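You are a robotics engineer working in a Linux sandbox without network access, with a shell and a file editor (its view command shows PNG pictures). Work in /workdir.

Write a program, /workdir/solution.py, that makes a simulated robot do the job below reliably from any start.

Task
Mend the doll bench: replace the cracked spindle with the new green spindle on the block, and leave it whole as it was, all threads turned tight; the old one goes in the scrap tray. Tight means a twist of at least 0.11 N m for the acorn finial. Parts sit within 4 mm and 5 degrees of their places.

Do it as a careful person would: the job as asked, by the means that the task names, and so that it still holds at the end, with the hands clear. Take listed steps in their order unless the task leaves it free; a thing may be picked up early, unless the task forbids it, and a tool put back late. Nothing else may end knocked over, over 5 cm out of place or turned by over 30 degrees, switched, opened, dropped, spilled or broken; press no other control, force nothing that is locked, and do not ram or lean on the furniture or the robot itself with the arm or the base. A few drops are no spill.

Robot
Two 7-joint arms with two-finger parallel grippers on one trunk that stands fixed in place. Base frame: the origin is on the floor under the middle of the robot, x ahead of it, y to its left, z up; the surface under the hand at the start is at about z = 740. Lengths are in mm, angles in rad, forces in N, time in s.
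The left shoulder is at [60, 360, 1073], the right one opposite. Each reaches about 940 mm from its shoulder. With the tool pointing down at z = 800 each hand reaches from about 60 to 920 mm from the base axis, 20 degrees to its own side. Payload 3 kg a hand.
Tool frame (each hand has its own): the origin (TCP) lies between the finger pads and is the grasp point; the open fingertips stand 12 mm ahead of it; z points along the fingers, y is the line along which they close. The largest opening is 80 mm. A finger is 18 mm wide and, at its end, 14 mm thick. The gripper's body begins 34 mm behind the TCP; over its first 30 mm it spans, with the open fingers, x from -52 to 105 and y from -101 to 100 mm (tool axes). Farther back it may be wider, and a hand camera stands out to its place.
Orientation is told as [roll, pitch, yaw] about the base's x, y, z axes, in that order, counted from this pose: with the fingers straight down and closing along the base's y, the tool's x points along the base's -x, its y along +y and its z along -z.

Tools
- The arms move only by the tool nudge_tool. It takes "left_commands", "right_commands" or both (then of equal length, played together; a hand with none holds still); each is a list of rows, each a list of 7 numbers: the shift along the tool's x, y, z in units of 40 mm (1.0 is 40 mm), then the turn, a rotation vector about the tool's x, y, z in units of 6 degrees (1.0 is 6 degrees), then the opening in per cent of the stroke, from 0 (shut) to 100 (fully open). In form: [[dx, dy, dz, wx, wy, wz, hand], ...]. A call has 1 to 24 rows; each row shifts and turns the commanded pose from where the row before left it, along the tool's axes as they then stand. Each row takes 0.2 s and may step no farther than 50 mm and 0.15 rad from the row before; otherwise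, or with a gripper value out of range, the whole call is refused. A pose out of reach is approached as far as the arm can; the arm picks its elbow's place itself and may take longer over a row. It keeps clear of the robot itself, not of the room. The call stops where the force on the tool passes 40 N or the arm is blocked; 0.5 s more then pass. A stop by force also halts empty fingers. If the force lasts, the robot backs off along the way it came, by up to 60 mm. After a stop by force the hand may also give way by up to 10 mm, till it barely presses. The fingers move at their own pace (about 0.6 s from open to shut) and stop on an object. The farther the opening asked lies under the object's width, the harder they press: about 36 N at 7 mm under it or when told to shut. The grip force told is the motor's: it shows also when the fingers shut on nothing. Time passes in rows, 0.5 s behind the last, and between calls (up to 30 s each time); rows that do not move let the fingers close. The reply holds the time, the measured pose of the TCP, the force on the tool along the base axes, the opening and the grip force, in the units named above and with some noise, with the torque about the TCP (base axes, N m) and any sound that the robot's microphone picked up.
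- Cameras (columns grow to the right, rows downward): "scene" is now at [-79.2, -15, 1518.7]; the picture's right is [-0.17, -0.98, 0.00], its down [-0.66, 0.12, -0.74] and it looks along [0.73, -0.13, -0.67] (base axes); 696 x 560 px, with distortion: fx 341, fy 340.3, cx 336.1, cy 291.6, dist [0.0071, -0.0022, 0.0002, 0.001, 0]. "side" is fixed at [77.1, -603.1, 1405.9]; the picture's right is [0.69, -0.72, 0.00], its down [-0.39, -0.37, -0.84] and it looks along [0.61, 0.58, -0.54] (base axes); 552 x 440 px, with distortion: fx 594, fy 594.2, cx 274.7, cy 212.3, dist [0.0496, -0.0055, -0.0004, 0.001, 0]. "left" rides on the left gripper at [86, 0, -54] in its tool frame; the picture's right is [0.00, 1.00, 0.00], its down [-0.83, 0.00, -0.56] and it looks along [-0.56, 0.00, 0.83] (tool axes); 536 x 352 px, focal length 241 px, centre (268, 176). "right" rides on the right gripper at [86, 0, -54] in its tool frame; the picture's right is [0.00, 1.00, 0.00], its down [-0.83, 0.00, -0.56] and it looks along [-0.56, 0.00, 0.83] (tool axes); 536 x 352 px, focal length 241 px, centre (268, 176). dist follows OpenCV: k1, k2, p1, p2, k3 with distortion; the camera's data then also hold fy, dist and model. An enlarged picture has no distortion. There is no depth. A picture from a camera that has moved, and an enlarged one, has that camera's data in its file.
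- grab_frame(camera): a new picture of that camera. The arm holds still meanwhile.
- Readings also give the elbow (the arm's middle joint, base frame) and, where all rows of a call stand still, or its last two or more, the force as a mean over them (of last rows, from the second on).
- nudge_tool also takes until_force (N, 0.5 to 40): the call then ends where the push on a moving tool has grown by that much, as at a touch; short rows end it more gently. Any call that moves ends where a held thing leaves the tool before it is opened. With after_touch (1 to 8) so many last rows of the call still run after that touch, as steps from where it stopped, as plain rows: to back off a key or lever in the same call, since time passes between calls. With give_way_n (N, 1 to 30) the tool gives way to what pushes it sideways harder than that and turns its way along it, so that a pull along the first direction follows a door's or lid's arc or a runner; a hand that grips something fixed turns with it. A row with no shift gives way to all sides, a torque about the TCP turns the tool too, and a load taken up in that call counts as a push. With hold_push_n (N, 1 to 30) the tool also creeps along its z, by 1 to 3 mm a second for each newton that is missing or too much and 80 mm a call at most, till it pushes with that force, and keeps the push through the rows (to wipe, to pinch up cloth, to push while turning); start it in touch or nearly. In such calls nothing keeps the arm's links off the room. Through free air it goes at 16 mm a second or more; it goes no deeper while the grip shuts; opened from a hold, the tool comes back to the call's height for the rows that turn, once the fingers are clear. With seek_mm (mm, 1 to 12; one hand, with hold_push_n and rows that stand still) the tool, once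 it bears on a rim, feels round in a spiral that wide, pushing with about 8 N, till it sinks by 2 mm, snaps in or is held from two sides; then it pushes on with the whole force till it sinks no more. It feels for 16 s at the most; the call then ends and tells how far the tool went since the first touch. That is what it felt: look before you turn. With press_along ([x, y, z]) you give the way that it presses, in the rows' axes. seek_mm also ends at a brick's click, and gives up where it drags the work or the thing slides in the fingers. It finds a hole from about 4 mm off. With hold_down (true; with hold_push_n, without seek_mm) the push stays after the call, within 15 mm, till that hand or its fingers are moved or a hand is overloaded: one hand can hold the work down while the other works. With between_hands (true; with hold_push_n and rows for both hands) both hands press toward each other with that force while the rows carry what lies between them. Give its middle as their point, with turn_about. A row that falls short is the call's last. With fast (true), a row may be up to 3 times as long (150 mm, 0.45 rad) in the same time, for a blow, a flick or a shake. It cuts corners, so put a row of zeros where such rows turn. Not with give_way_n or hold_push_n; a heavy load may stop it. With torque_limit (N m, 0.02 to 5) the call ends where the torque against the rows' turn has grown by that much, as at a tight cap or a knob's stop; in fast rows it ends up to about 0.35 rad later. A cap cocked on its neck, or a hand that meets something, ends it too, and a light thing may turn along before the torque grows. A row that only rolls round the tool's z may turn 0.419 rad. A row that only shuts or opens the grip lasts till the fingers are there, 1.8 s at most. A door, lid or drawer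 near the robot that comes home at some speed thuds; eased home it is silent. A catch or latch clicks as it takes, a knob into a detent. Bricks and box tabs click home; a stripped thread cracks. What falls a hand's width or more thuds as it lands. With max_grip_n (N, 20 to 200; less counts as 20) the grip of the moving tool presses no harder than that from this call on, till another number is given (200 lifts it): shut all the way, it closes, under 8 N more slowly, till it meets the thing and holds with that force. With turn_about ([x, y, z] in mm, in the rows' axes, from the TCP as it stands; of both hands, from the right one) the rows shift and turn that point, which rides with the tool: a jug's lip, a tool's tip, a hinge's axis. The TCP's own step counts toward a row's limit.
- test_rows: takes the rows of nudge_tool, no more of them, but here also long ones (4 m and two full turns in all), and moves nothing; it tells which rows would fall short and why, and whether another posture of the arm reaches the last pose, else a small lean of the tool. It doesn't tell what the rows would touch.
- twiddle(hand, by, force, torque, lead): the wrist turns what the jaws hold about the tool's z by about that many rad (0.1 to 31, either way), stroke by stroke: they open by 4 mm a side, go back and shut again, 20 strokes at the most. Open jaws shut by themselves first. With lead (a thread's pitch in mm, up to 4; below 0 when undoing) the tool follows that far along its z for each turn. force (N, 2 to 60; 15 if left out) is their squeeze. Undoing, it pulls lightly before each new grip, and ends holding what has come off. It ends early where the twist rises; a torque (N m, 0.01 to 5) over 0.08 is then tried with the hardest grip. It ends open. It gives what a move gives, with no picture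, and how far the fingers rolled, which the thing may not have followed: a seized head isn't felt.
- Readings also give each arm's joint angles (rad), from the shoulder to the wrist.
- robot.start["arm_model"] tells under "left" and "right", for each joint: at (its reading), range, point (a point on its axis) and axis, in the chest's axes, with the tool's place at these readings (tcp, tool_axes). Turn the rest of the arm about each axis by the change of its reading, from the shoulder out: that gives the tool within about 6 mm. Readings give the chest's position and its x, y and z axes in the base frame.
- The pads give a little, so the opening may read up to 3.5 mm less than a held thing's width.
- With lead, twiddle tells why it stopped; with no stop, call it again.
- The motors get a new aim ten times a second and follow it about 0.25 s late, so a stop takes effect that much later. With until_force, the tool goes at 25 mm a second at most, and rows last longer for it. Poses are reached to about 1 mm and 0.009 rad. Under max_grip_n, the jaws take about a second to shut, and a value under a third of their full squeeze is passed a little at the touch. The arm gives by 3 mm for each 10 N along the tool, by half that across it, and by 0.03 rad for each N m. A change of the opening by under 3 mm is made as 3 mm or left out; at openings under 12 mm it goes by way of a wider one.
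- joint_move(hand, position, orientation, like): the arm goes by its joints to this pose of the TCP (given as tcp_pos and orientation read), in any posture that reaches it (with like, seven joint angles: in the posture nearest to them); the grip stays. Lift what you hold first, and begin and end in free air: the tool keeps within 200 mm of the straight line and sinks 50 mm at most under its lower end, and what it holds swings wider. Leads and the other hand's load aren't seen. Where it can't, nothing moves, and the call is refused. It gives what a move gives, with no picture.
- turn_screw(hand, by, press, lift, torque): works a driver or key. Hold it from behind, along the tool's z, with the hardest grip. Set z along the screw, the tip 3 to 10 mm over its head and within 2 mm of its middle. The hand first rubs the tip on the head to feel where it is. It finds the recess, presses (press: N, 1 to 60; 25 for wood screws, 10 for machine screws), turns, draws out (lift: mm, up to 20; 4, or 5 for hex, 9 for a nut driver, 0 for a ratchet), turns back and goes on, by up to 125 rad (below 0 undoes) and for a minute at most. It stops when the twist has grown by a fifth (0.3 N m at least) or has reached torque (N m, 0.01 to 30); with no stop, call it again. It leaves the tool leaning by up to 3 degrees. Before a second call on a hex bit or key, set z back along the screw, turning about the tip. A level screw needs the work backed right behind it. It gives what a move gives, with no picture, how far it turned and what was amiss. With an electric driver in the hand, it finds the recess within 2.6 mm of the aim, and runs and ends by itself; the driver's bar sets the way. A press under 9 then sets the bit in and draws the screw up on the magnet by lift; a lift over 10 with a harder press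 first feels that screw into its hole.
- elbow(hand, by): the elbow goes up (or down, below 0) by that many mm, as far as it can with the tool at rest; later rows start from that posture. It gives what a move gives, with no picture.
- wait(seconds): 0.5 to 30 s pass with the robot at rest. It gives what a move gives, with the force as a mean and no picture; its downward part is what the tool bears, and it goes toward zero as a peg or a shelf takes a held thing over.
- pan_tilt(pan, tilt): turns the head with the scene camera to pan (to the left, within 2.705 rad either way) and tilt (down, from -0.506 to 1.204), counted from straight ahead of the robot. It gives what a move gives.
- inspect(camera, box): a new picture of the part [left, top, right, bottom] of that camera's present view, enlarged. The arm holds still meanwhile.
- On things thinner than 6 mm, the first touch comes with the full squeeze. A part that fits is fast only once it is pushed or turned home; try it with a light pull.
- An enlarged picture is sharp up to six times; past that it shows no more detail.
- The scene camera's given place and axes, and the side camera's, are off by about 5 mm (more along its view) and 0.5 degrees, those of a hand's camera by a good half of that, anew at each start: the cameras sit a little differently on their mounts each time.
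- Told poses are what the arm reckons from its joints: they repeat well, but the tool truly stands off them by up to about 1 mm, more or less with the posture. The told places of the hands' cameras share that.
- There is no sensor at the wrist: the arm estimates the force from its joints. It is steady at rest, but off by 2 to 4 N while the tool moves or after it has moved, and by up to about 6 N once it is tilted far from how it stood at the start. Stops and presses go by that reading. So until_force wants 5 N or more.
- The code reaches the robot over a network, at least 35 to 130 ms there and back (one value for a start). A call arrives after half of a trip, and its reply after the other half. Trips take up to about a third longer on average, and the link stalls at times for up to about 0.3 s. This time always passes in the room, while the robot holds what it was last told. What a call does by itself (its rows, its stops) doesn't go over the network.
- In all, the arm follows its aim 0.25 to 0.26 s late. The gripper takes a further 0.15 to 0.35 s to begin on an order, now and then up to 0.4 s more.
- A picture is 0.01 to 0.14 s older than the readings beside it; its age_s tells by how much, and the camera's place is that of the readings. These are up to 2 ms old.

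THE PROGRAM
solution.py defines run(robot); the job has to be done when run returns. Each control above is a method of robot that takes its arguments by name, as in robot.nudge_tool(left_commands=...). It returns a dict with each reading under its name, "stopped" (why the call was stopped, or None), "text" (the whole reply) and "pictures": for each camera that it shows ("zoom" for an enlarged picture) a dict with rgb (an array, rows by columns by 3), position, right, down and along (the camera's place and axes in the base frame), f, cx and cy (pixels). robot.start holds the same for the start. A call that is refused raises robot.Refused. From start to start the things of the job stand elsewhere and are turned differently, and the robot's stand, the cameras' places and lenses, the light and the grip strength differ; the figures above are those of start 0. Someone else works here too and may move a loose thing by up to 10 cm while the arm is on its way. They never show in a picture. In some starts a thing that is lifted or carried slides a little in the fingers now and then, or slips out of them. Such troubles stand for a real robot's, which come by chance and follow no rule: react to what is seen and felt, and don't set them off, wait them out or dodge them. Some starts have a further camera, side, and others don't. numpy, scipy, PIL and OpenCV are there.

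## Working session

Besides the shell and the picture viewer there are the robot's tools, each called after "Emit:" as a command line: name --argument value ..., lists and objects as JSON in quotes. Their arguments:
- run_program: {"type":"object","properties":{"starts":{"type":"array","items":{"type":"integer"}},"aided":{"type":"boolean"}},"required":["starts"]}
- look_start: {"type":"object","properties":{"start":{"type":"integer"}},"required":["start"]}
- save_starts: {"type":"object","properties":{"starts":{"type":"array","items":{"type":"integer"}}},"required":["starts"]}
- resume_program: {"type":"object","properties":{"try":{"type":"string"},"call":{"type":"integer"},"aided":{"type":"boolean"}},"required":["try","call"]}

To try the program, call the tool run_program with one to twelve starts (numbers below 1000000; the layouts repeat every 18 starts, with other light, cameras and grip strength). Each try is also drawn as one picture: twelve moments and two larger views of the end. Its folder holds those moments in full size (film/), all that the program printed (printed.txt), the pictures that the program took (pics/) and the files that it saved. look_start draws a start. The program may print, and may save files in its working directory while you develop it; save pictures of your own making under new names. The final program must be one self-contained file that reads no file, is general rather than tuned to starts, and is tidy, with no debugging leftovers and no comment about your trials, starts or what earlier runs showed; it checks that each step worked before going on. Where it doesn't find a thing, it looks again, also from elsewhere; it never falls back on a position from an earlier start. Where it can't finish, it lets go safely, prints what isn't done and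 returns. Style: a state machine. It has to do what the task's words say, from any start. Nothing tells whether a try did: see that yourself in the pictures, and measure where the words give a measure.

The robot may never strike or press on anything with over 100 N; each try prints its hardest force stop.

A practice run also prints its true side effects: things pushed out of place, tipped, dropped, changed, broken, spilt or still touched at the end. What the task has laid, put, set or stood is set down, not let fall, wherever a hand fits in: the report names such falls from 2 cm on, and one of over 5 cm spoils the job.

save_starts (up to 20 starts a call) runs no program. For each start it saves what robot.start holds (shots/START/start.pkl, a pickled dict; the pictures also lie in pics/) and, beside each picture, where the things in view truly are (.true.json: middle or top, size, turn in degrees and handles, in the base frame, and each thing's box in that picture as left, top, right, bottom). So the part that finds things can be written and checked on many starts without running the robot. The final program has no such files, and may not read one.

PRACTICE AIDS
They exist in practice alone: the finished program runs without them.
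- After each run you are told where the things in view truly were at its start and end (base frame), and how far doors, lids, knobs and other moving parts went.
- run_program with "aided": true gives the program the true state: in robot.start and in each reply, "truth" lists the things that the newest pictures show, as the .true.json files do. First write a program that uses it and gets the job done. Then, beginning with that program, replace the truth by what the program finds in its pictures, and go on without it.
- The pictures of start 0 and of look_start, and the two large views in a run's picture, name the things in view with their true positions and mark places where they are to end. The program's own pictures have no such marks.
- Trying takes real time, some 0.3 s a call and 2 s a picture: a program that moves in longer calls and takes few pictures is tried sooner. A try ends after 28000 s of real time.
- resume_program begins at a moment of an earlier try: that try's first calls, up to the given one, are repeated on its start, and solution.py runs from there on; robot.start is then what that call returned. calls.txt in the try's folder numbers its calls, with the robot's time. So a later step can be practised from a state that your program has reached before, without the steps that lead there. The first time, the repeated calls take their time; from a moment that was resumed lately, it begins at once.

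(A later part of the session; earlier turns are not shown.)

```bash
cd /workdir && cat dev/src/p5_room.py dev/src/p6_scene.py; cat dev/x11.py
```

```text
# -------------------------------------------------------------- the things and their room

HOVER = 62.0            # the height over a grasp at which a hand stops to look
RIGHTING = 28 * DEG     # a finial that leans less than this drops onto its foot


def lean_of(grasp):
    """How far a part in this grasp leans on the table when the hand tilts all it can there."""
    tilt, extra = tilt_of(grasp), 19 * DEG * (grasp[2, 3] > 60)
    return tilt - np.clip(tilt, -29 * DEG - extra, 46 * DEG + extra)


def sideways(grip):
    """Tells whether the jaws hold a part by its foot and its top."""
    return abs(grip[1, 2]) > 0.7


def awkwardness(grasp):
    return abs(grasp[0, 3]) / 5 + 12 * abs(tilt_of(grasp)) + 90 * abs(lean_of(grasp))


class Thing:
    """Something on the table: its shape, its last known pose and the parts that it carries."""

    def __init__(self, name, shape):
        self.name, self.shape, self.pose = name, shape, None
        self.boxes, self.skin = bounds(shape), skin(shape)
        self.round = bool(np.ptp(self.boxes[..., 0]) < 50)
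        self.riders = []
        self.base = None            # the thing that it rides on,
        self.rest = None            # and its pose in that thing's frame

    def members(self):
        return [self] + self.riders

    def solids(self):
        return placed(self.shape, self.pose)

    def whole(self):
        """Its shape with those of its riders."""
        return sum((placed(part.shape, part.rest) for part in self.riders), self.shape)

    def settle(self, where):
        self.pose = where
        for part in self.riders:
            part.pose = where @ part.rest

    def distance(self, points):
        local = apply(np.linalg.inv(self.pose), points)
        squares = np.full(local.shape[:-1], np.inf)
        for low, high in self.boxes:
            outside = np.maximum(np.maximum(low - local, local - high), 0)
            squares = np.minimum(squares, np.einsum("...i,...i", outside, outside))
        return np.sqrt(squares)


class Part(Thing):
    """A piece of the bench, with its seat there and the way it is gripped."""

    def __init__(self, name, shape, lyings, seat, grip_z, width, clear):
        super().__init__(name, shape)
        self.lyings = lyings        # how it may rest when it has fallen over
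        self.seat = pose(seat)      # its pose in the bench's frame
        self.grip_z = grip_z        # of the grasp point above its foot
        self.width = width          # what the jaws read on it
        self.clear = clear          # the lift that frees it from the bench
        self.misjudged = 0          # how often its rest was, since it was last touched

    def put_on(self, base, rest=None):
        if self.base:
            self.base.riders.remove(self)
        self.base, self.rest = base, rest
        if base:
            base.riders.append(self)
            self.pose = None if base.pose is None else base.pose @ rest

    def turns_up(self, where):
        """Takes this pose, unless it is None, as the one it was found in; tells whether it was.

        The ends of a board look alike, so it is taken to point about as it did before.
        """
        if where is not None:
            backward = not self.round and where[:3, 0] @ self.pose[:3, 0] < 0
            self.pose = where @ turn("z", np.pi * backward)
        return where is not None

    def grasps(self):
        """Tool poses on the upright part, in its own frame."""
        yaws = np.arange(0, 360, 10 if self.round else 180) * DEG
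        return [tool_pose(UP * self.grip_z, yaw) for yaw in yaws]

    def underside(self, rest):
        """The pose, in its own frame, of what the part bears on when it rests about like this."""
        rests = [UPRIGHT, *self.lyings]
        return np.linalg.inv(max(rests, key=lambda each: each[2, :3] @ rest[2, :3]))

    def awkward_grasps(self, rest):
        """Tilted and off-centre ones, to fetch the part out of a tight spot or to stand it up."""
        tilts = np.array([-28, -14, 0, 15, 30, 45] + [55] * (self.shape is ACORN)) * DEG
        heights = 1 + 12 * np.cos(tilts) + 9 * abs(np.sin(tilts))
        if stands(rest):
            xs = [0] if self.round else np.linspace(-94, 94, 9)
            heights += self.grip_z - 13
        else:
            xs = [4] if self.shape is ACORN else (-38, -20, 10, 40) if self.round else (-22, 22)
        yaws = np.arange(0, 360, 15 if self.round and stands(rest) else 180) * DEG
        return [self.underside(rest) @ tool_pose((x, 0, z), yaw, tilt)
                for x in xs for yaw in yaws for z, tilt in zip(heights, tilts)]

    def askew_grasps(self, rest):
        """Those for a part with no room to either side; shutting, the jaws turn it."""
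        xs = [2] if self.shape is ACORN else (-15, 15)
        skews = [30, 45] + [58] * self.round + [74, 90] * (self.shape is ACORN)
        return [self.underside(rest) @ tool_pose((x, 0, 17), yaw * DEG, tilt * DEG)
                for x in xs for skew in skews for yaw in (skew, -skew, 180 + skew, 180 - skew)
                for tilt in (-28, -14, 0, 15, 30, 45)]

    def opening(self, grasp):
        """The jaws' opening on the way to a grasp; it is wide where they close askew."""
        if abs(grasp[2, 1]) > 0.3 or not self.round and abs(grasp[0, 1]) > 0.3:
            return 46 if self.shape is ACORN else 80
        return max(self.width + 17, 30)

    def set_down(self, grip):
        """How the part will rest when set down from this grip, and the tool's pose for that.

        One that the hand can't bring upright is laid.
        """
        grasp = np.linalg.inv(grip)
        lean = np.pi / 2 if sideways(grip) else lean_of(grasp)
        if not lean:
            return UPRIGHT, grasp
        if self.shape is ACORN and abs(lean) < RIGHTING:
            return UPRIGHT, tool_pose(UP * 16, yaw_of(grasp), tilt_of(grasp) - lean)
        rest = min(self.lyings, key=lambda each: abs(lean_of(each @ grasp)))
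        return rest, rest @ grasp

    def fallen_rests(self):
        yaws = np.arange(0, 360, 45 if self.shape is ACORN else 360) * DEG
        return [UPRIGHT] + [turn("z", yaw) @ rest for rest in self.lyings for yaw in yaws]


class Room:
    """Tells how much clearance poses of a hand leave, and finds ways between them."""

    def __init__(self, hands, things):
        self.hands, self.things, self.map = hands, things, None

    def standing(self, skip=()):
        held = [hand.load for hand in self.hands]
        return [t for t in self.things if t.pose is not None and t not in held and t not in skip]

    def solids(self, skip=()):
        return [solid for thing in self.standing(skip) for solid in thing.solids()]

    def distance(self, points, skip=()):
        result = self.map.distance(points) if self.map else np.full(points.shape[:-1], 500.0)
        for thing in self.standing(skip):
            result = np.minimum(result, thing.distance(points))
        return result

    def clearance(self, hand, goals, opening=None, touch=(), skip=(), slack=0.12, alone=False,
                  laden=True):
        """For each goal the least gap to anything; far below 0 where it is out of easy reach.

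        Fingers and load may meet the things in touch; those in skip count for nothing.
        """
        goals = np.array(goals)
        joints, slacks = hand.arm.solve(goals)
        middles, radii = hand.balls(joints, goals, opening)
        body, fingers = slice(0, -14), slice(-14, None)
        gaps = [self.distance(middles[:, body], skip) - radii[body],
                middles[:, body, 2] - radii[body] - TABLE_Z + 5,
                self.distance(middles[:, fingers], [*skip, *touch]) - radii[fingers]]
        if hand.load and laden:
            points = apply(hand.grip, hand.load.skin) @ goals[:, :3, :3].transpose(0, 2, 1)
            points += goals[:, None, :3, 3]
            gaps.append(self.distance(points, [*skip, *touch]))
            middles = np.concatenate([middles, points[:, ::3]], 1)
            radii = np.concatenate([radii, np.zeros(points[:, ::3].shape[1])])
        for other in self.hands:
            if other is not hand and not alone:
                gaps += [np.linalg.norm(middles - middle, axis=2) - radii - radius
                         for middle, radius in zip(*other.balls_now())]
        return np.where(slacks > slack, np.hstack(gaps).min(1), 100 * slacks - 200)

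    def access(self, hand, goals, **options):
        """The room that the hand has at each goal and on its way down to it."""
        return np.min([self.clearance(hand, raised(np.array(goals), height), **options)
                       for height in np.linspace(0, HOVER, 4)], axis=0)

    def by_room(self, hand, goals, costs=0, **options):
        """The indices of the goals with room, those with much of it and little turning first."""
        room = self.access(hand, goals, **options)
        now = hand.arm.unwound_yaw(hand.aim)
        turning = np.array([abs(hand.arm.unwound_yaw(goal) - now) for goal in goals])
        order = np.argsort(1.5 * turning + costs - np.minimum(room, 25))
        return order[room[order] >= -2]

    def way(self, hand, goal, opening=None):
        """The corners of the shortest clear way: straight, level, or level with an upright hand."""
        start = hand.aim
        low, high = sorted((start[2, 3], goal[2, 3]))
        heights = [high, low] + [z for z in np.arange(low + 30, 1200, 40) if z < high]
        heights += list(np.arange(high + 30, 1200, 40))
        ways = [[start, goal]]
        for ends in ((start, goal), (hand.arm.upright(start), hand.arm.upright(goal))):
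            ways += [[start, at_height(ends[0], z), at_height(ends[1], z), goal] for z in heights]
        best, most = None, -20
        for way in ways:
            path = sum((hand.arm.between(a, b, 15, 0.15) for a, b in zip(way, way[1:])), [start])
            room = self.clearance(hand, path, opening, slack=0.03)
            wanted = np.full(len(room), 22.0)
            for end, spot in ((0, start), (-1, goal)):
                away = np.linalg.norm((np.array(path) - spot)[:, :2, 3], axis=1)
                wanted = np.minimum(wanted, room[end] - 3 + 0.5 * away)
            lack = (room - wanted).min()
            if lack > most and room.min() > min(2, room[0], room[-1]) - 3.5:
                best, most = way, lack
            if lack >= 0:
                break
        return best

    def travel(self, hand, goal, opening=None):
        way, path = self.way(hand, goal, opening), []
        if way is None:
            raise Setback(f"the {hand.name} hand has no clear way to {goal[:3, 3].round()}")
        for a, b in zip(way, way[1:]):
            if max(gap(a, b)) > 0.01 or b is goal:
                path += path[-1:] + hand.arm.between(a, b, 42, 0.14)
        joints = hand.arm.solve(np.array(path))[0]
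        swings_elbow = np.ptp(joints[:, 4]) > 0.5 and joints[:, 5].min() < 0.9
        count = 4 if swings_elbow else len(path)
        hand.lift_elbow()
        for first in range(0, len(path), count):
            hand.go(path[first:first + count], opening)
            hand.lift_elbow()


# ----------------------------------------------------------------------------- the scene

FOUND = 0.5             # the share of an outline that has to be seen to believe a fit
ALL_SPOTS = np.array(list(itertools.product(range(330, 1050, 6), range(-750, 750, 6), [TABLE_Z])))
BENCH_MIDDLE = np.array([0.0, -32.5, 0.0])


def spots_near(where, radius):
    return ALL_SPOTS[np.linalg.norm((ALL_SPOTS - where[:3, 3])[:, :2], axis=1) < radius]


class Scene(Room):
    """The things of the job, found in pictures and followed from there on."""

    def __init__(self, hands, head_camera):
        self.head_camera = head_camera
        self.bench = Thing("bench", FRAME)
        self.tray = Thing("tray", TRAY)
        self.stand = Thing("block", STAND)
        self.new, *self.spindles = (
            Part("spindle", SPINDLE, [LYING], (x, 0, SPINDLE_Z), SPINDLE_GRIP_Z, 10.8, 22)
            for x in (0, *SPINDLE_XS))
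        self.new.name = "new spindle"
        self.rail = Part("rail", RAIL, ON_EDGES, (0, 0, RAIL_Z), 14, 21.0, 48)
        self.crest = Part("crest board", CREST, ON_FACES, (0, 0, CREST_Z), 20, 17.0, 36)
        self.finials = [Part("finial", ACORN, [ON_BELLY, ON_TIP], (x, 0, ACORN_Z), 16, 23.0, 20)
                        for x in POST_XS]
        self.cracked = None
        for part in (*self.spindles, self.rail, self.crest, *self.finials):
            part.put_on(self.bench, part.seat)
        self.new.put_on(self.stand, IN_STAND)
        super().__init__(hands, [*self.bench.members(), self.tray, self.stand, self.new])

    def loose_parts(self):
        return [thing for thing in self.standing() if isinstance(thing, Part) and not thing.base]

    def top_part(self):
        """The uppermost board on the bench, or else a sound spindle near its middle."""
        spindles = sorted(self.spindles, key=lambda spindle: abs(spindle.seat[0, 3]))
        return next(part for part in (self.crest, self.rail, *spindles)
                    if part.base is self.bench and part is not self.cracked)

    def look(self, hand=None, at=None):
        """A view from a hand's camera or the head's, enlarged if there are points to look at."""
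        camera = hand.camera if hand else self.head_camera
        call = (hand or self.hands[0]).call
        if at is None:
            picture = call("grab_frame", camera=camera.name)["pictures"][camera.name]
        else:
            box = camera.box(at, hand.pose)
            picture = call("inspect", camera=camera.name, box=box)["pictures"]["zoom"]
        return self.view_of(camera, picture, hand)

    def view_of(self, camera, picture, hand):
        fingers = placed(finger_solids(hand.width), hand.pose) if hand else []
        balls = [ball for other in self.hands if other is not hand
                 for ball in zip(*other.balls_now())]
        return View(camera, picture, fingers, balls)

    def look_at_back(self, hand):
        corners = itertools.product((-125, 125), (-15, 15), (55, 265))
        return self.look(hand, apply(self.bench.pose, list(corners)))

    def background(self, thing, skip=()):
        """The solids of all that isn't this thing or on it, held parts too."""
        held = [solid for hand in self.hands if hand.load not in (None, thing)
                for solid in placed(hand.load.shape, hand.pose @ hand.grip)]
        around = [self.tray] * (thing is self.cracked)
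        return self.solids([*thing.members(), *around, *skip]) + held

    def track(self, thing, views, reach=20, calibrate=()):
        """Fits a thing near where it was; tells whether it is there."""
        foot, rest = footing(thing.pose), rest_of(thing.pose)
        play = ROUND_ON_TABLE if thing.round and stands(rest) else ON_TABLE
        errors = [camera.error for camera in calibrate]
        result = fit(placed(thing.whole(), rest), foot, views, play, self.background(thing),
                     reach, calibrate)
        needed = FOUND if gap(foot, result.pose)[0] > 4 else 0.6 * FOUND
        if result.support < needed or result.count < 15:
            for camera, error in zip(calibrate, errors):
                camera.error = error
            return False
        thing.settle(footing(result.pose) @ rest)
        return True

    def search(self, thing, views, radius=np.inf):
        """Looks for a thing all over the table, or this far round where it was."""
        where = pose(UP * TABLE_Z) if thing.pose is None else thing.pose
        fits = find(placed(thing.whole(), rest_of(where)), views, spots_near(where, radius),
                    self.background(thing))
        best = max(fits, key=lambda result: result.support, default=Fit(None, 0, 0))
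        if best.support > 0.4:
            thing.settle(best.pose @ rest_of(where))
        return best.support > 0.4

    def search_bench(self, views):
        """Finds the bench, and by it how the cameras sit; tells whether it is beyond doubt.

        Its back looks the same from both sides, so each guess is tried both ways round.
        """
        shape, trials = self.bench.whole(), []
        cameras = list(dict.fromkeys(view.camera for view in views))
        for guess, yaw in itertools.product(candidates(shape, views, ALL_SPOTS, []), (0, np.pi)):
            for camera in cameras:
                camera.error = np.zeros(6)
            result = fit(shape, guess @ turn("z", yaw), views, ON_TABLE, reach=8)
            result = fit(shape, result.pose, views, ON_TABLE, reach=5, calibrate=cameras)
            trials.append((result, [camera.error for camera in cameras]))
        if not trials:
            return False
        best, errors = max(trials, key=lambda trial: trial[0].support * (trial[0].count > 100))
        for camera, error in zip(cameras, errors):
            camera.error = error
        rival = max(result.support * (result.pose[:3, 0] @ best.pose[:3, 0] < 0)
                    for result, _ in trials)
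        if best.support < max(FOUND, rival + 0.05):
            return False
        self.bench.settle(footing(best.pose))
        return self.track(self.bench, views, 12, cameras)

    def likeness(self, part, where, support, views, others):
        """How well a part at this pose fills its patch of colour and its outline, from 0 to 1.

        A finial that shows the hole in its foot can't be standing.
        """
        solids = placed(part.shape, where)
        if part in self.finials and stands(where):
            if any(view.darkest(solids, others) > 1.1 for view in views):
                return 0.0
        both, either = np.sum([view.overlap(solids, others) for view in views], 0)
        return 0.7 * both / (either + 1) + 0.3 * support

    def search_fallen(self, part, views, radius, least=FOUND):
        """Looks for a part that may stand or lie on the table or the block."""
        spots = spots_near(part.pose, radius)
        spots = spots[self.map.inland(spots) > 0]
        floors = STAND_Z * (self.stand.distance(spots) < 1)
        best, most = None, least
        for floor, rest in itertools.product(np.unique(floors), part.fallen_rests()):
            shape = placed(part.shape, raised(rest, floor))
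            others = self.background(part, [self.stand] if floor else [])
            for result in find(shape, views, spots[floors == floor], others):
                where = result.pose @ raised(rest, floor)
                score = self.likeness(part, where, result.support, views, others)
                if score > most + 0.01:
                    best, most = where, score
        return part.turns_up(best)

    def search_aloft(self, board, views):
        """Looks for a board on top of something or leaning on it, if it shows more clearly so."""
        spots, others = spots_near(board.pose, 200), self.background(board, [self.tray, self.stand])
        support = fit(board.shape, board.pose, views, np.zeros(6), others, 3).support
        best = Fit(None, max(support + 0.12, 0.6), 0)
        perches = [pose(UP * height) for height in (16, 32, 48, SEAT_Z)]
        perches += [pose(UP * 100 * pitch) @ turn("y", pitch) for pitch in (0.2, 0.5)]
        for perch, rest in itertools.product(perches, board.fallen_rests()[:2]):
            floor = TABLE_Z + perch[2, 3]
            over = [solid for solid in others if solid.corners[:, 2].max() > floor + 1]
            for guess in candidates(placed(board.shape, perch @ rest), views, spots, over, 4):
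                result = fit(board.shape, guess @ perch @ rest, views, ALOFT, over, 30)
                heights = apply(result.pose, board.skin)[:, 2] - TABLE_Z
                aloft = heights.min() > -5 and heights.mean() > 16
                if aloft and result.support > best.support + 0.01 and result.count > 150:
                    best = result
        return board.turns_up(best.pose)

    def search_seat(self, part, views):
        """Looks for a part on the seat, where green on green shows only by its shading."""
        bench, others = self.bench.pose, self.background(part)
        others = [solid for solid in others if solid.corners[:, 2].max() > TABLE_Z + SEAT_Z + 1]
        tops = [(view.draw(placed([SEAT_TOP], bench))[0] > 0) & ~view.taken_by(others)
                for view in views]
        shifts = np.mgrid[-100:101:2.5, -34:34:1.5, 0:1].reshape(3, -1).T @ bench[:3, :3].T
        best, most = None, FOUND
        yaws = np.arange(0, 360, 360 if part.shape is ACORN else 3) * DEG
        for rest, yaw in itertools.product(part.fallen_rests()[part.shape is SPINDLE:], yaws):
            where = bench @ pose((0, -45, SEAT_Z)) @ turn("z", yaw) @ rest
            scores = np.mean([view.relief(placed(part.shape, where), shifts, top)
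                              for view, top in zip(views, tops)], 0)
            if scores.max() > most:
                best, most = pose(shifts[scores.argmax()]) @ where, scores.max()
        return part.turns_up(best)

    def locate(self, thing, views, radius):
        """Finds a thing, with what it stands on, up to this far from where it was."""
        carrier = self.stand if thing.base is self.stand else thing
        before = carrier.pose
        if self.search(carrier, views, radius) and self.track(thing, views):
            return True
        carrier.settle(before)
        return False

    def track_propped(self, board, view, least):
        """Fits a board that has come to rest with an end on something; tells whether it has."""
        foot, rest = footing(board.pose), rest_of(board.pose)
        result = fit(placed(board.shape, rest), foot, [view], PROPPED, self.background(board), 30)
        lowest = apply(result.pose @ rest, board.skin)[:, 2].min()
        found = result.support > least and gap(foot, result.pose)[0] < 35 and lowest > TABLE_Z - 4
        if found:
            board.settle(result.pose @ rest)
        return found

    def check_rest(self, part, view):
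        """Follows a loose part in a near view, which tells best how it stands or lies.

        Each change of mind about that takes a clearer case than the one before.
        """
        there, others = self.track(part, [view]), self.background(part)
        support = fit(part.shape, part.pose, [view], np.zeros(6), others, 3).support
        if not part.round and support < 0.75:
            there |= self.track_propped(part, view, max(support + 0.15, 0.6))
        if there and part not in self.finials:
            return
        before = part.pose
        least = max(self.likeness(part, before, support, [view], others), 0.7)
        least += 0.02 + 0.03 * part.misjudged
        if least < 0.97 and self.search_fallen(part, [view], 40, least):
            if not there or part.pose[:3, 2] @ before[:3, 2] < 0.95:
                part.misjudged += 1
                raise Setback(f"the {part.name} rests otherwise than it seemed")
            part.settle(before)
        if not there:
            raise Astray(part)

    def refind(self, thing, hand):
        """Sees from this hand where a thing is now; tells how far it has moved."""
        before = thing.pose
        view = self.look(hand)
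        if hand.load:
            self.check_grip(hand, view)
        if thing in self.loose_parts() and thing is not self.cracked:
            self.check_rest(thing, view)
        elif not (self.track(thing, [view]) or self.locate(thing, [view], 130)):
            raise Setback(f"the {thing.name} isn't where it was")
        shift, angle = gap(before, thing.pose)
        return shift + 100 * angle

    def check_grip(self, hand, view):
        """Tells whether the view shows the held part; follows it if it has slid in the fingers."""
        part = hand.load
        if hand.has_lost_load():
            raise Setback(f"the {part.name} is no longer held")
        own = view.camera is hand.camera
        play = (0 if own else 3, 0.7 * own, 3, 0, 0.1 * (part not in self.finials), 0)
        result = fit(placed(part.shape, hand.grip), hand.pose, [view], play, self.background(part))
        slide = np.linalg.inv(hand.pose) @ result.pose
        foot = apply(hand.grip, part.skin[part.skin[:, 2] < 5])
        shift = np.linalg.norm(apply(slide, foot) - foot, axis=1).max()
        if result.support > FOUND and result.count >= 20 and shift > (4.0 if own else 0.4):
            hand.grip = slide @ hand.grip
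        return result.support > FOUND

    def on_bench(self, part, view):
        """The pose, in the bench's frame, in which the view shows a part on or over its seat."""
        perches = [(0, 0), (6, 0)] + [(12, pitch) for pitch in (-0.1, 0, 0.1)] * (not part.round)
        best, others = Fit(None, 0.6, 0), self.background(part)
        for lift, pitch in perches:
            start = self.bench.pose @ raised(part.seat, lift) @ turn("y", pitch)
            result = fit(part.shape, start, [view], (1, 0.3, 8, 0, 0.1, 0), others, 20)
            if result.count >= 40 and result.support > best.support + 0.03:
                best = result
        if best.pose is None:
            return None
        rest = np.linalg.inv(self.bench.pose) @ best.pose
        return at_height(rest, max(rest[2, 3], part.seat[2, 3]))

    def crack_marks(self, view):
        """For each spindle, the share of its near side that isn't green."""
        marks = []
        for spindle in self.spindles:
            facing = heading(view.pose[:3, 3] - spindle.pose[:3, 3])
            points = [spindle.pose[:3, 3] + 5.5 * level(facing + a) + UP * z
                      for a in np.linspace(-0.7, 0.7, 9) for z in np.linspace(46, 78, 33)]
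            marks.append(np.mean(1 - view.lookup(view.match[GREEN], view.project(points), 1)))
        return np.array(marks)

DROPS=[('crest','tray',(0,5,45),10),('rail','bench',(10,8,215),5),('crest','bench',(-30,15,215),25),('rail','bench',(40,30,215),50),('crest','bench',(12,2,215),-4),('rail','bench',(0,-50,205),5)]
def EXPERIMENT(job):
    DBG['job']=job; sc=job.scene; ref=Scene(job.hands,None); w,h=job.worker,job.holder
    for t,r in zip(sc.things,ref.things):
        for a in ('lyings','misjudged'):
            if hasattr(r,a): setattr(t,a,getattr(r,a))
    for e in job.hands: e.shut_width=0
    sc.map.front=sc.map.spots[:,0].min(); job.visits=Counter()
    if job.state in DETOURS: job.interrupted=State.DONE; job.run()
    for name,ref,at,yaw in DROPS:
        part=getattr(sc,name); job.rest(h)
        job.take(w,part,part.grasps()); w.move(raised(w.aim,30),8)
        gs=[getattr(sc,ref).pose@pose(at)@turn('z',yaw*DEG+b)@np.linalg.inv(w.grip) for b in (0,np.pi)]
        g=gs[int(np.argmax(w.arm.solve(np.array(gs))[1]))]
        sc.travel(w,raised(g,20)); w.move(g,8); w.open(45); w.move(raised(w.aim,40)); w.shut(); w.shut_width=30
        DBG['recover']=0; job.visits=Counter(); job.state=State.RECOVER; job.interrupted=State.DONE; job.run()
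        if part.base is sc.bench:
            print('Trying: home',part.rest[:3,3].round(1)); job.hold(job.plan.thread_spot); job.take_off(part); job.park(w)
        print('Trying: now',DBG['n'],part.name,part.pose[:3,3].round(1),round(heading(part.pose[:3,0])/DEG))
```

```bash
cd /workdir && cat dev/src/p1_shapes.py; cat dev/debug.py; cat dev/f.sh
```

```text
"""Mend the doll bench: swap its cracked spindle for the new one and build it up again.

One hand, the worker, handles all parts. The other, the holder, presses the seat onto the
table wherever the worker pulls or twists. Things are found by fitting their outlines to
pictures, and moves are checked against a model of the arms and of what is on the table.
Lengths are in mm, angles in rad, forces in N; a pose is a 4 x 4 matrix in the base frame.
"""
import enum
import itertools
from collections import Counter, namedtuple

import cv2
import numpy as np
from scipy import ndimage
from scipy.spatial.transform import Rotation

TABLE_Z = 740.0
UP = np.array([0.0, 0.0, 1.0])
DEG = np.pi / 180


# ------------------------------------------------------------------------------ geometry

def pose(place=(0, 0, 0), axes=None):
    result = np.eye(4)
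    result[:3, 3] = place
    if axes is not None:
        result[:3, :3] = axes
    return result


def turn(axis, angle):
    return pose(axes=Rotation.from_euler(axis, angle).as_matrix())


def nudged(twist):
    """The pose that shifts by twist[:3] and turns by the rotation vector twist[3:]."""
    return pose(twist[:3], Rotation.from_rotvec(twist[3:]).as_matrix())


def apply(where, points):
    return np.asarray(points, float) @ where[:3, :3].T + where[:3, 3]


def heading(vector):
    return float(np.arctan2(vector[1], vector[0]))


def level(angle):
    return np.array([np.cos(angle), np.sin(angle), 0.0])


def wrapped(angle):
    return (angle + np.pi) % (2 * np.pi) - np.pi


def gap(a, b):
    """How far apart two poses are, and the angle between them."""
    between = np.linalg.inv(a) @ b
    return np.linalg.norm(between[:3, 3]), Rotation.from_matrix(between[:3, :3]).magnitude()


def raised(where, height):
    return pose(UP * height) @ where


def at_height(where, z):
    return raised(where, z - where[2, 3])


def footing(where):
    """The level pose on the table under this one."""
    yaw = heading(where[:3, 0]) if abs(where[2, 1]) > 0.7 else heading(where[:3, 1]) - np.pi / 2
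    return pose((*where[:2, 3], TABLE_Z)) @ turn("z", yaw)


def rest_of(where):
    """The pose as seen from its footing."""
    return np.linalg.inv(footing(where)) @ where


def stands(where):
    return where[2, 2] > 0.9


# -------------------------------------------------------------------------------- shapes
# A shape is a list of convex solids. Its origin is the middle of its foot, z points up and
# x runs along it. The bench's origin is under the middle of its back; its seat is at -y.

GREEN, YELLOW, GREY, PALE, PLAIN, HIDDEN = range(1, 7)
Solid = namedtuple("Solid", "corners colour")


def block(xs, ys, zs, colour):
    return Solid(np.array(list(itertools.product(xs, ys, zs)), float), colour)


def lathe(profile, colour, x=0.0, y=0.0):
    """A turned piece from its (height, radius) pairs."""
    ring = np.array([level(a) for a in np.arange(16) * np.pi / 8]) * 1.01
    return Solid(np.vstack([ring * radius + (x, y, z) for z, radius in profile]), colour)


def placed(shape, where):
    return [Solid(apply(where, solid.corners), solid.colour) for solid in shape]


SEAT_Z = 75.0
POST_XS = (-88.0, 88.0)
SPINDLE_XS = (-51.0, -17.0, 17.0, 51.0)
SPINDLE_Z, RAIL_Z, CREST_Z, ACORN_Z = 63.0, 161.0, 173.0, 191.0
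TENON_TOP, STUD_TOP = 189.0, 201.0      # of the posts
SPINDLE_LENGTH = 108.0
SPINDLE_GRIP_Z = 76.0                   # the palm is just clear of the spindle's tip
THREAD_TURNS = 6.0
THREAD_PITCH = 1.0

SEAT_TOP = block((-102, 102), (-77, 12), (SEAT_Z, SEAT_Z), GREEN)
FRAME = [block((-105, 105), (-80, 15), (57, SEAT_Z), GREEN)]
for post_x in POST_XS:
    FRAME += [lathe([(SEAT_Z, 6.8), (96, 8), (101.5, 6.3)], GREEN, post_x),
              lathe([(101.5, 6.3), (108.5, 8), (RAIL_Z - 0.1, 7.1)], GREEN, post_x),
              lathe([(RAIL_Z, 4), (CREST_Z - 0.1, 4)], PLAIN, post_x),
              lathe([(CREST_Z, 4), (TENON_TOP, 4)], PLAIN, post_x),
              lathe([(TENON_TOP, 3), (200, 3), (STUD_TOP, 2)], PLAIN, post_x)]
    FRAME += [lathe([(0, 9), (57, 11)], HIDDEN, post_x, y) for y in (0, -66)]

SPINDLE = [lathe([(0, 4.2), (11.9, 4.4)], PLAIN),
           lathe([(12, 6.2), (29, 6.7), (36, 5.4)], GREEN),
           lathe([(36, 5.4), (40.5, 6.4), (45, 5.4)], GREEN),
           lathe([(45, 5.4), (63, 5.8), (97, 4.6)], GREEN),
           lathe([(97, 3.2), (103, 3.2), (SPINDLE_LENGTH, 0.8)], PLAIN)]
RAIL = [block((-103, 103), (-11, 11), (0, 12), GREEN)]
CREST = [block((-103, 103), (-9, 9), (0, 18), YELLOW),
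         Solid(np.array([(66 * np.cos(a), y, 18 + 22 * np.sin(a))
                         for a in np.linspace(0, np.pi, 17) for y in (-7.2, 7.2)]), YELLOW)]
ACORN = [lathe([(0, 8.3), (4, 11.3), (14.5, 12), (21.5, 9.5), (27, 4.3), (30.6, 2)], GREEN)]
TRAY = [Solid(np.array([(x * (72 + radius * np.cos(a)), y * (47 + radius * np.sin(a)), z)
                        for x in (-1, 1) for y in (-1, 1) for z, radius in ((0, 4.5), (32, 8))
                        for a in (0, np.pi / 4, np.pi / 2)]), GREY)]
TRAY_SIZE = np.array([80, 55])      # half its length and width
TRAY_FLOOR = 4.0
STAND_Z = 24.0
STAND = [block((-27, 83), (-30, 30), (0, STAND_Z), PALE)]   # its origin is under the new spindle
IN_STAND = pose((0, 0, 12))

UPRIGHT = np.eye(4)     # the ways a part rests; the foot of one that lies points along x
LYING = pose((SPINDLE_LENGTH / 2, 0, 7.6)) @ turn("y", -91.8 * DEG)
ON_BELLY = pose((14.8, 0, 11)) @ turn("y", -85 * DEG)
ON_TIP = pose((14.4, 0, 16.2)) @ turn("y", -110 * DEG)
ON_FACES = [pose((0, side * 20, 9)) @ turn("x", side * 90 * DEG) for side in (1, -1)]
ON_EDGES = [pose((0, side * 6, 11)) @ turn("x", side * 90 * DEG) for side in (1, -1)]


def bounds(shape):
    """The low and high corners of a box round each solid."""
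    return np.array([[solid.corners.min(0), solid.corners.max(0)] for solid in shape])


def skin(shape):
    """Points spread along the edges of those boxes."""
    points = []
    for low, high in bounds(shape):
        counts = np.ceil((high - low) / 15).astype(int) + 1
        cells = np.indices(counts).reshape(3, -1).T
        on_edge = ((cells == 0) | (cells == counts - 1)).sum(1) >= 2
        points.append(low + (high - low) * cells[on_edge] / (counts - 1))
    points = np.vstack(points)
    return points[np.unique(np.rint(points / 9), axis=0, return_index=True)[1]]


def finger_solids(width):
    """The two fingers at this opening, in the tool frame and a little too large."""
    sections = [(13, 10, -0.5, 15.5), (-7, 10.5, -0.5, 17), (-40, 13, 5, 32)]
    return [Solid(np.array([(sx * x, side * (width / 2 + y), z) for z, x, *ys in pair
                            for y in ys for sx in (-1, 1)], float), HIDDEN)
            for side in (-1, 1) for pair in (sections[:2], sections[1:])]


# ---- development wrapper
import pickle, time, traceback, base64, zlib
LOG=open('log.txt','w')
_print=print
def print(*a):
    line=' '.join(str(x) for x in a).replace('\n',' ')
    LOG.write(line+'\n'); LOG.flush()
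    if line.startswith(('Trying','The bench','Not done','ERR')): _print(line)
np.set_printoptions(suppress=True,precision=2,linewidth=200)
DBG={'n':0,'truth':{}, 'pics':0}
def truth_bench():
    th=DBG.get('last') or []
    s=[t for t in th if t['name']=='doll bench seat']
    if not s: return None
    s=s[0]; T=pose(s['centre'])@turn('z',s['yaw']*DEG)@pose((0,32.5,-101))
    A=[(0,-32.5)];B=[s['centre'][:2]]
    for t in th:
        if 'centre' not in t or t is s: continue
        l=apply(np.linalg.inv(T),t['centre'])
        if abs(l[1])<3 and 110<l[2]<216 and t['tilt']<2:
            xs=np.array([-88,-51,-17,0,17,51,88]); x=xs[np.argmin(abs(xs-l[0]))]
            if abs(x-l[0])<2.5 and ('spindle' not in t['name'] or 'rail' in t['name'] or abs(l[2]-117)<2): A.append((x,0));B.append(t['centre'][:2])
    A=np.array(A,float);B=np.array(B,float); a=A-A.mean(0); b=B-B.mean(0)
    num=(a[:,0]*b[:,1]-a[:,1]*b[:,0]).sum()+57.3**2*np.sin(s['yaw']*DEG); den=(a*b).sum()+57.3**2*np.cos(s['yaw']*DEG)
    R=turn('z',np.arctan2(num,den))
    return pose((*(B.mean(0)-R[:2,:2]@A.mean(0)),740))@R
def short(t): return f"{t['name'][:12]} {[int(x) for x in t['centre']]} {t['yaw']:.0f}/{t['tilt']}".replace(', ',',')
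_call=Hand.call
def call(self,control,/,**k):
    r=_call(self,control,**k); DBG['n']+=1
    if r.get('truth') and control in('grab_frame','inspect'): DBG['last']=r['truth']
    if control not in('grab_frame','inspect'):
        L=self.readings;h=self.name
        extra=[l[:260] for l in r['text'].split('\n') if not l.startswith(('left_','right_','chest','head','time_s','right joints','left joints','stopped','stops so far'))]
        rows=k.get(h+'_commands',[])
        print(f"  {DBG['n']} {control[:5]} {h[0]} t{L['time_s']:.0f} n{len(rows)} {L[h+'_tcp_pos']} e{np.round((self.pose-self.aim)[:3,3],1).tolist()} y{yaw_of(self.pose)/DEG:.1f} t{tilt_of(self.pose)/DEG:.1f} F{L[h+'_wrist_force']} Tz{L[h+'_wrist_torque'][2]} w{L[h+'_gripper_width']} g{L[h+'_finger_force']} q{np.round(L[h+'_joint angles'],2).tolist()} {r['stopped'] or ''} {extra or ''}".replace(', ',','))
    return r
Hand.call=call
_view=Scene.view_of
def view_of(self,camera,picture,hand):
    v=_view(self,camera,picture,hand); DBG['pics']+=1
    rec=dict(picture=dict(picture,rgb=cv2.imencode('.png',picture['rgb'])[1]),hand=hand and hand.name,truth=DBG.get('last'),error=v.camera.error.copy(),
        fingers=hand and (hand.width,hand.pose),balls=[b for o in self.hands if o is not hand for b in zip(*o.balls_now())],
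        loads=[(h.load and self.things.index(h.load),h.grip,None,h.pose) for h in self.hands],
        things=[(t.name,t.pose,getattr(t,'base',None) and self.things.index(t.base),getattr(t,'rest',None)) for t in self.things])
    pickle.dump(rec,open(f"v{DBG['n']:04d}.pkl",'wb'))
    print(f"  {DBG['n']} view {hand and hand.name}")
    for t in self.things:
        if t.pose is None or not DBG.get('last') or not self.map: continue
        h=next((h for h in self.hands if h.load is t),None)
        P=h.pose@h.grip if h else t.pose
        c=apply(P,(0,-32.5,101) if t is self.bench else (28,0,12) if t is self.stand else (t.boxes[:,0].min(0)+t.boxes[:,1].max(0))/2)
        key={'bench':'seat','tray':'scrap tray','block':'block','rail':'rail','crest board':'crest','finial':'acorn','cracked spindle':'cracked'}.get(t.name)
        if t is self.new: key='green spindle'
        if key is None: continue
        ts=[x for x in DBG['last'] if 'centre' in x and key in x['name']]
        if len(ts)<{'acorn':2,'green spindle':4}.get(key,1): continue
        x=min(ts,key=lambda x:np.linalg.norm(c-x['centre'])); d=np.linalg.norm(c-x['centre'])
        if d>7 and DBG.get(('odd',id(t)))!=x['centre']: DBG['odd',id(t)]=x['centre']; print(f"    ODD {t.name} held={bool(h)} believed {c.round()} truth {short(x)}")
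    return v
Scene.view_of=view_of
_fit=fit
def fit(shape,start,views,play,others=(),reach=12,calibrate=()):
    r=_fit(shape,start,views,play,others,reach,calibrate); DBG['fit']=r; return r
_track=Scene.track
def track(self,thing,views,*a,**k):
    before=thing.pose; ok=_track(self,thing,views,*a,**k); r=DBG['fit']
    d=np.linalg.inv(before)@thing.pose
    msg=f"    track {thing.name} ok={ok} s{r.support:.2f} n{r.count} at {thing.pose[:3,3]} moved {d[:3,3]} {heading(d[:3,0])/DEG:.2f}"
    if thing is self.bench:
        T=truth_bench()
        if T is not None: e=np.linalg.inv(T)@thing.pose; msg+=f" ERR {e[:2,3]} {heading(e[:3,0])/DEG:.2f}"
    elif DBG.get('last'):
        c=apply(thing.pose,(thing.boxes[:,0].min(0)+thing.boxes[:,1].max(0))/2)
        t=min((t for t in DBG['last'] if 'centre' in t),key=lambda t:np.linalg.norm(c-t['centre']),default=None)
        if t: msg+=f" ERR {c-t['centre']} {short(t)}"
    print(msg); return ok
Scene.track=track
_grip=Scene.check_grip
def check_grip(self,hand,view):
    part=hand.load; g=hand.grip; ok=_grip(self,hand,view); r=DBG['fit']; d=np.linalg.inv(hand.pose)@r.pose
    msg=f"    grip {part.name} {view.camera.name} s{r.support:.2f} n{r.count} shift {d[:3,3]} pitch {d[0,2]/DEG:.1f} foot {(d@g-g)[:3,3]} used={g is not hand.grip}"
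    if DBG.get('last'):
        c=apply(hand.pose@hand.grip,(part.boxes[:,0].min(0)+part.boxes[:,1].max(0))/2)
        t=min((t for t in DBG['last'] if 'centre' in t),key=lambda t:np.linalg.norm(c-t['centre']),default=None)
        if t: msg+=f" ERR {hand.pose[:3,:3].T@(c-t['centre'])} tilt {t['tilt']}"
    print(msg); return ok
Scene.check_grip=check_grip
_misfit=misfit
def misfit(part,rest,wanted):
    x=_misfit(part,rest,wanted)
    print(f"    misfit {part.name} {x:.1f} "+('' if rest is None else f"{(rest-wanted)[:3,3]} {rest[2,0]/DEG:.1f}")); return x
_search=Scene.search
def search(self,thing,*a,**k):
    ok=_search(self,thing,*a,**k); print(f"    search {thing.name} ok={ok} s{DBG.get('found')} {thing.pose[:3,3] if ok else ''}"); return ok
Scene.search=search
_sf=Scene.search_fallen
def search_fallen(self,thing,*a,**k):
    DBG['all']=[]; t0=time.process_time(); ok=_sf(self,thing,*a,**k); print(f"    fallen {thing.name} ok={ok} {DBG['all']} {thing.pose[:3,3]} up {thing.pose[:3,2]} cpu {time.process_time()-t0:.1f}"); return ok
Scene.search_fallen=search_fallen
_ss=Scene.search_seat
def search_seat(self,thing,*a,**k):
    ok=_ss(self,thing,*a,**k); print(f"    fallen-seat {thing.name} ok={ok} {thing.pose[:3,3]} up {thing.pose[:3,2]}"); return ok
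Scene.search_seat=search_seat
_find=find
def find(*a,**k):
    r=_find(*a,**k); DBG['found']=round(max([x.support for x in r]+[0]),2); DBG.setdefault('all',[]).append(int(100*DBG['found'])); return r
def dump(job):
    r=job.hands[0].robot; v=job.views; job.views=[]; rd=job.hands[0].readings
    for h in job.hands: h.robot=None; h.readings=None
    fl=job.failures; job.failures=None
    def plain(o):
        if isinstance(o,(Job,Hand,Arm,Camera,Thing,Room,TableMap,Planner)):
            if id(o) in memo: return ('ref',memo[id(o)])
            memo[id(o)]=len(memo); n=memo[id(o)]
            return ('obj',n,type(o).__name__,{k:plain(x) for k,x in o.__dict__.items() if k not in('distances','shape','boxes','skin','visits')})
        if isinstance(o,State): return ('state',o.name)
        if isinstance(o,list): return ('list',[plain(x) for x in o])
        return ('val',o)
    memo={}
    data=plain(job)
    for h in job.hands: h.robot=r; h.readings=rd
    job.views=v; job.failures=fl
    return zlib.compress(pickle.dumps(data))
def load(blob,robot):
    memo={}
    def build(d):
        if d[0]=='ref': return memo[d[1]]
        if d[0]=='state': return State[{'CHECK':'LEAVE'}.get(d[1],d[1])]
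        if d[0]=='list': return [build(x) for x in d[1]]
        if d[0]=='val': return d[1]
        o=object.__new__(globals()[d[2]]); memo[d[1]]=o
        for k,x in d[3].items(): setattr(o,k,build(x))
        if isinstance(o,Thing):
            o.shape={'bench':FRAME,'tray':TRAY,'block':STAND,'rail':RAIL,'crest board':CREST,'finial':ACORN}.get(o.name,SPINDLE); o.boxes,o.skin=bounds(o.shape),skin(o.shape)
        if isinstance(o,TableMap):
            o.walls=o.spots[:,1].min()-5,o.spots[:,1].max()+5
            o.distances=(ndimage.distance_transform_edt(np.arange(o.SHAPE[2])*o.CELL>=o.heights[...,None])-0.5)*o.CELL
        return o
    job=build(pickle.loads(zlib.decompress(blob)))
    rd=dict(robot.start) if robot else {}
    for h in job.hands: h.robot=robot; h.readings=rd
    job.failures=(Setback,robot.Refused,ValueError) if robot else (Setback,)
    job.visits=Counter(); job.__dict__.setdefault('tight',[]); job.__dict__.setdefault('lost',None); job.__dict__.setdefault('stray',None); job.__dict__.setdefault('fitted',None); job.__dict__.setdefault('interrupted',None)
    for t in job.scene.things: t.__dict__.setdefault('base',None); t.__dict__.setdefault('rest',None)
    for t in job.scene.spindles+[job.scene.new]: t.grip_z,t.width=SPINDLE_GRIP_Z,10.8
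    for t in job.scene.things:
        t.__dict__.pop('opening',None); t.round=bool(t.round)
    return job
def wrap(name):
    f=getattr(Job,name)
    def g(self):
        print(f"== {name} after call {DBG['n']} t={self.worker.readings['time_s']} cpu={time.process_time():.0f}")
        open(f"s{DBG['n']:04d}.bin",'wb').write(dump(self))
        DBG[name]=DBG.get(name,0)+1
        if name==STOP_AT or DBG.get('recover',0)>MAXREC: raise KeyboardInterrupt
        return f(self)
    setattr(Job,name,g)
for st in State:
    if st is not State.DONE: wrap(st.name.lower())
def run(robot):
    try:
        if RESUME:
            job=load(base64.b64decode(RESUME[1]),robot); DBG['n']=RESUME[0]
            for h in job.hands: h.aim=h.pose; h.__dict__.setdefault('hardest',36.0)
        else: job=Job(robot)
        if EXPERIMENT: EXPERIMENT(job)
        else: job.run()
    except KeyboardInterrupt: pass
    except Exception:
        print('ERR T',' | '.join(l.strip() for l in traceback.format_exc().split('\n') if l.strip(' ~^'))[-450:])
#!/bin/bash
# f.sh seed0 count mode
export OMP_NUM_THREADS=1 OPENBLAS_NUM_THREADS=1; cd /workdir; h=$(($2/2))
python3 dev/fake.py $1 $h $3 > /tmp/f1.txt 2>&1 &  python3 dev/fake.py $(($1+h)) $h $3 > /tmp/f2.txt 2>&1; wait; cat /tmp/f1.txt /tmp/f2.txt > /tmp/f_$3.txt
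```

```bash
cd /workdir && sed -n 1,45p dev/src/p3_arms.py; cat dev/sub.py; grep -n "search_seat\|search_fallen\|track_propped" dev/fake.py; grep -n "ALOFT\|PROPPED\|ON_TABLE" dev/src/p2_vision.py; tail -40 runs/078_start2068/log.txt | cut -c1-220
```

```text
# ---------------------------------------------------------------------------------- arms

HAND_BALLS = np.array(      # x, y, z and radius, in the tool frame
    [(0, y, z, 23) for y in np.linspace(-81, 81, 7) for z in (-55, -90)]
    + [(-35, 0, -64, 23), (88, 0, -65, 22), (58, 0, -85, 15), (35, 0, -100, 15),
       (0, 0, -135, 52), (0, 0, -165, 70), (0, 0, -215, 52), (0, 0, -265, 52)], float)


def tool_pose(place, yaw, tilt=0.0, cant=0.0):
    """Fingers down; at yaw 0 the camera looks along x. A tilt lifts it, a cant its left side."""
    return pose(place, Rotation.from_euler("ZXY", (yaw, cant, np.pi + tilt)).as_matrix())


def yaw_of(tool):
    return heading(tool[:3, 1]) - np.pi / 2


def tilt_of(tool):
    return float(np.arctan2(tool[2, 0], -tool[2, 2]))


def cant_of(tool):
    return float(np.arctan2(tool[2, 1], np.linalg.norm(tool[:2, 1])))


def finger_balls(width):
    finger = [(x, y, 10, 3) for x in (-7, 7) for y in (2, 12)]
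    finger += [(0, 7, 2, 9), (0, 10, -10, 11), (0, 15, -24, 13)]
    return np.array([(x, side * (width / 2 + y), z, radius) for side in (-1, 1)
                     for x, y, z, radius in finger])


class Arm:
    """One arm's kinematics, and balls that stand for its body."""

    def __init__(self, model, chest):
        self.at, self.limits = np.array(model["at"]), np.array(model["range"])
        self.points = apply(chest, model["point"])
        self.axes = np.array(model["axis"]) @ chest[:3, :3].T
        self.axes /= np.linalg.norm(self.axes, axis=1, keepdims=True)
        self.tool = chest @ pose(model["tcp"], np.array(model["tool_axes"]).T)
        self.shoulder = self.points[0]
        self.sign = np.sign(self.axes[0, 2])
def sub(p,*pairs):
    import glob
    p=glob.glob('/workdir/dev/src/'+p+'*.py')[0]; s=open(p).read()
    for a,b in zip(pairs[::2],pairs[1::2]):
        assert s.count(a)==1,(s.count(a),a)
        s=s.replace(a,b)
    open(p,'w').write(s)
def between(p,start,end,new):
    import glob
    p=glob.glob('/workdir/dev/src/'+p+'*.py')[0]; s=open(p).read()
    a=s.index(start); b=s.index(end,a+1) if end else len(s)
    open(p,'w').write(s[:a]+new+s[b:])
95:def search_fallen(self,part,views,radius):
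98:Scene.search_fallen=search_fallen
6:ON_TABLE = (60, 60, 0, 0, 0, 0.8)       # how far a fit may shift and turn, in the shape's axes
7:ROUND_ON_TABLE = (60, 60, 0, 0, 0, 0)
8:PROPPED = (60, 60, 30, 0, 0.2, 0.8)
9:ALOFT = (30, 30, 30, 0.15, 0.3, 0.3)
292:    fits = [fit(shape, guess, views, ON_TABLE, others, reach=8)
  399 nudge r t678 n5 [519.6,-250.2,1200.1] e[-0.4,-0.2,0.1] y0.2 t-0.1 F[-0.3,-2.4,0.5] Tz-0.07 w79.6 g0.0 q[0.07,-0.28,0.14,2.05,0.04,1.38,0.2]  
  400 nudge l t680 n7 [520.2,249.5,1200.1] e[0.2,-0.5,0.1] y-0.2 t-0.0 F[0.0,-0.5,-1.3] Tz-0.26 w79.4 g0.0 q[-0.09,-0.29,0.28,2.04,0.08,1.38,0.16]  
  401 view left
  402 view right
  403 view None
    track bench ok=True s0.73 n457 at [ 678.48 -179.31  740.  ] moved [ 0.06 -0.12  0.  ] 0.07 ERR [2.44 0.6 ] -0.70
    track crest board ok=True s0.77 n474 at [642.08 134.89 740.  ] moved [0.04 0.24 0.  ] 0.09 ERR [-1.92 -2.11  0.  ] yellow crest [644,137,760] 150/0
    track finial ok=True s0.85 n71 at [ 818.42 -389.62  751.  ] moved [ 0.01 -1.97 -0.09] -0.79 ERR [-1.35 -2.93  0.33] acorn finial [807,-395,752] -83/82
    track finial ok=True s1.00 n43 at [ 663.07 -383.95  740.  ] moved [0.16 0.34 0.  ] -0.00 ERR [ 0.07 -0.95 -0.7 ] acorn finial [663,-383,756] 102/0
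    track tray ok=True s0.98 n481 at [589.07  24.66 740.  ] moved [-0.09  0.19  0.  ] 0.10 ERR [ -54.93 -112.34   -4.  ] yellow crest [644,137,760] 150/0
    track block ok=True s0.87 n289 at [ 510.35 -322.48  740.  ] moved [-0.23  0.32  0.  ] 0.02 ERR [ -6.52 -28.62 -54.  ] green spindl [510,-321,806] -104/0
    track new spindle ok=True s0.85 n79 at [ 511.03 -322.91  752.  ] moved [0.25 0.76 0.  ] 0.00 ERR [ 1.03 -1.91  0.  ] green spindl [510,-321,806] -104/0
  404 view left
  405 view right
  406 nudge l t683 n5 [556.9,198.9,1150.3] e[0.1,-0.7,-0.3] y-31.1 t0.2 F[-0.2,0.2,-1.0] Tz-0.19 w79.4 g0.0 q[-0.01,-0.13,0.31,2.0,0.04,1.26,-0.26]  
  407 nudge l t684 n5 [593.6,148.0,1100.7] e[0.0,-1.1,-0.5] y-61.8 t0.0 F[0.6,-0.8,-1.2] Tz-0.42 w79.4 g0.1 q[0.04,0.06,0.34,1.92,-0.02,1.17,-0.69]  
  408 nudge l t686 n5 [630.2,98.3,1051.4] e[-0.1,-0.4,-0.4] y-89.5 t-3.5 F[0.3,-1.2,0.3] Tz-0.28 w79.4 g0.0 q[0.06,0.26,0.39,1.81,-0.05,1.07,-1.1]  
  409 nudge l t688 n5 [666.4,47.7,1002.4] e[-0.7,-0.6,0.0] y-89.5 t-34.6 F[1.1,0.6,-0.6] Tz-0.48 w79.4 g0.0 q[-0.12,0.44,0.56,1.83,0.49,0.75,-1.52]  
  410 elbow l t688 n0 [666.4,47.6,1002.2] e[-0.7,-0.7,-0.2] y-89.4 t-34.6 F[0.5,0.4,-1.2] Tz-0.26 w79.4 g0.0 q[-0.02,0.42,0.45,1.82,0.56,0.78,-1.56]  
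  411 nudge l t690 n2 [676.0,35.1,989.2] e[-0.3,-0.6,-0.8] y-89.6 t-42.0 F[0.1,-0.1,-1.9] Tz-0.32 w79.4 g0.1 q[-0.07,0.49,0.51,1.8,0.69,0.74,-1.69]  
  412 elbow l t690 n0 [675.7,35.1,989.4] e[-0.6,-0.6,-0.6] y-89.6 t-42.0 F[0.4,0.4,-0.7] Tz-0.23 w79.4 g0.1 q[0.06,0.47,0.36,1.79,0.78,0.78,-1.73]  
  413 view left
    fallen rail ok=True [60, 40, 40, 0, 0, 0] [ 714.51 -245.32  740.  ] up [-0. -0.  1.] cpu 0.9
== retrieve after call 413 t=690.5 cpu=30
  414 nudge l t694 n5 [611.2,128.3,1034.5] e[-0.1,-0.2,-0.2] y-89.2 t-11.3 F[-0.8,-0.8,-0.9] Tz-0.29 w79.4 g0.0 q[0.17,0.15,0.19,2.0,0.2,0.93,-1.31]  
  415 nudge l t695 n5 [546.0,220.9,1079.4] e[-0.3,-0.3,-0.0] y-69.6 t0.0 F[0.1,-0.3,-0.4] Tz-0.1 w79.4 g0.1 q[0.15,-0.13,0.13,2.2,0.02,1.07,-0.95]  
  416 nudge l t697 n5 [481.4,314.1,1124.1] e[0.1,0.1,-0.0] y-38.6 t-0.1 F[-0.8,0.5,-0.9] Tz-0.05 w79.4 g0.1 q[0.03,-0.41,0.07,2.36,0.04,1.2,-0.6]  
  417 nudge l t699 n5 [416.4,406.2,1168.5] e[0.1,-0.6,-0.3] y-7.9 t0.0 F[0.6,-0.5,-0.7] Tz-0.25 w79.4 g0.0 q[-0.11,-0.64,-0.01,2.42,-0.01,1.36,-0.26]  
  418 nudge l t700 n2 [400.5,429.9,1179.5] e[0.5,-0.1,-0.5] y0.0 t-0.1 F[1.6,-1.2,-0.9] Tz-0.3 w79.4 g0.1 q[-0.16,-0.68,-0.03,2.42,-0.02,1.4,-0.18]  
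  419 nudge r t703 n11 [655.4,-318.2,816.2] e[0.2,0.0,0.2] y50.9 t0.1 F[-1.0,-1.1,1.4] Tz0.06 w37.6 g0.2 q[-0.01,0.54,0.08,2.04,-0.08,0.57,-0.76]  
  420 view right
    track rail ok=True s0.58 n223 at [ 702.09 -226.06  740.  ] moved [ -7.1  -21.79   0.  ] 12.04 ERR [ 13.09  14.94 -54.  ] spindle rail [689,-241,800] -115/78
  421 nudge r t705 n5 [659.8,-309.0,819.9] e[0.5,0.7,1.1] y63.1 t-28.1 F[1.0,-0.5,0.1] Tz0.09 w37.6 g0.0 q[-0.61,0.64,0.65,2.15,0.3,0.28,-1.49]  
  422 nudge r t706 n2 [659.6,-310.5,817.9] e[0.3,-0.8,-0.9] y63.1 t-28.0 F[1.5,-0.6,-0.5] Tz0.17 w37.6 g0.1 q[-0.62,0.64,0.65,2.15,0.3,0.28,-1.49]  
  423 elbow r t708 n0 [659.4,-310.3,817.6] e[0.1,-0.6,-1.2] y63.0 t-27.9 F[-0.5,1.3,-0.1] Tz0.06 w37.6 g0.2 q[-0.14,0.53,0.2,2.1,0.88,0.42,-1.88]  
  424 view right
    track rail ok=False s0.48 n201 at [ 702.09 -226.06  740.  ] moved [-0.  0.  0.] -0.00 ERR [ 13.09  14.94 -54.  ] spindle rail [689,-241,800] -115/78
    fallen rail ok=False [48, 45, 45] [ 702.09 -226.06  740.  ] up [ 0. -0.  1.] cpu 0.5
Trying to fetch a part that has gone astray: the rail doesn't stand as it was left.
== recover after call 424 t=707.9 cpu=32
```

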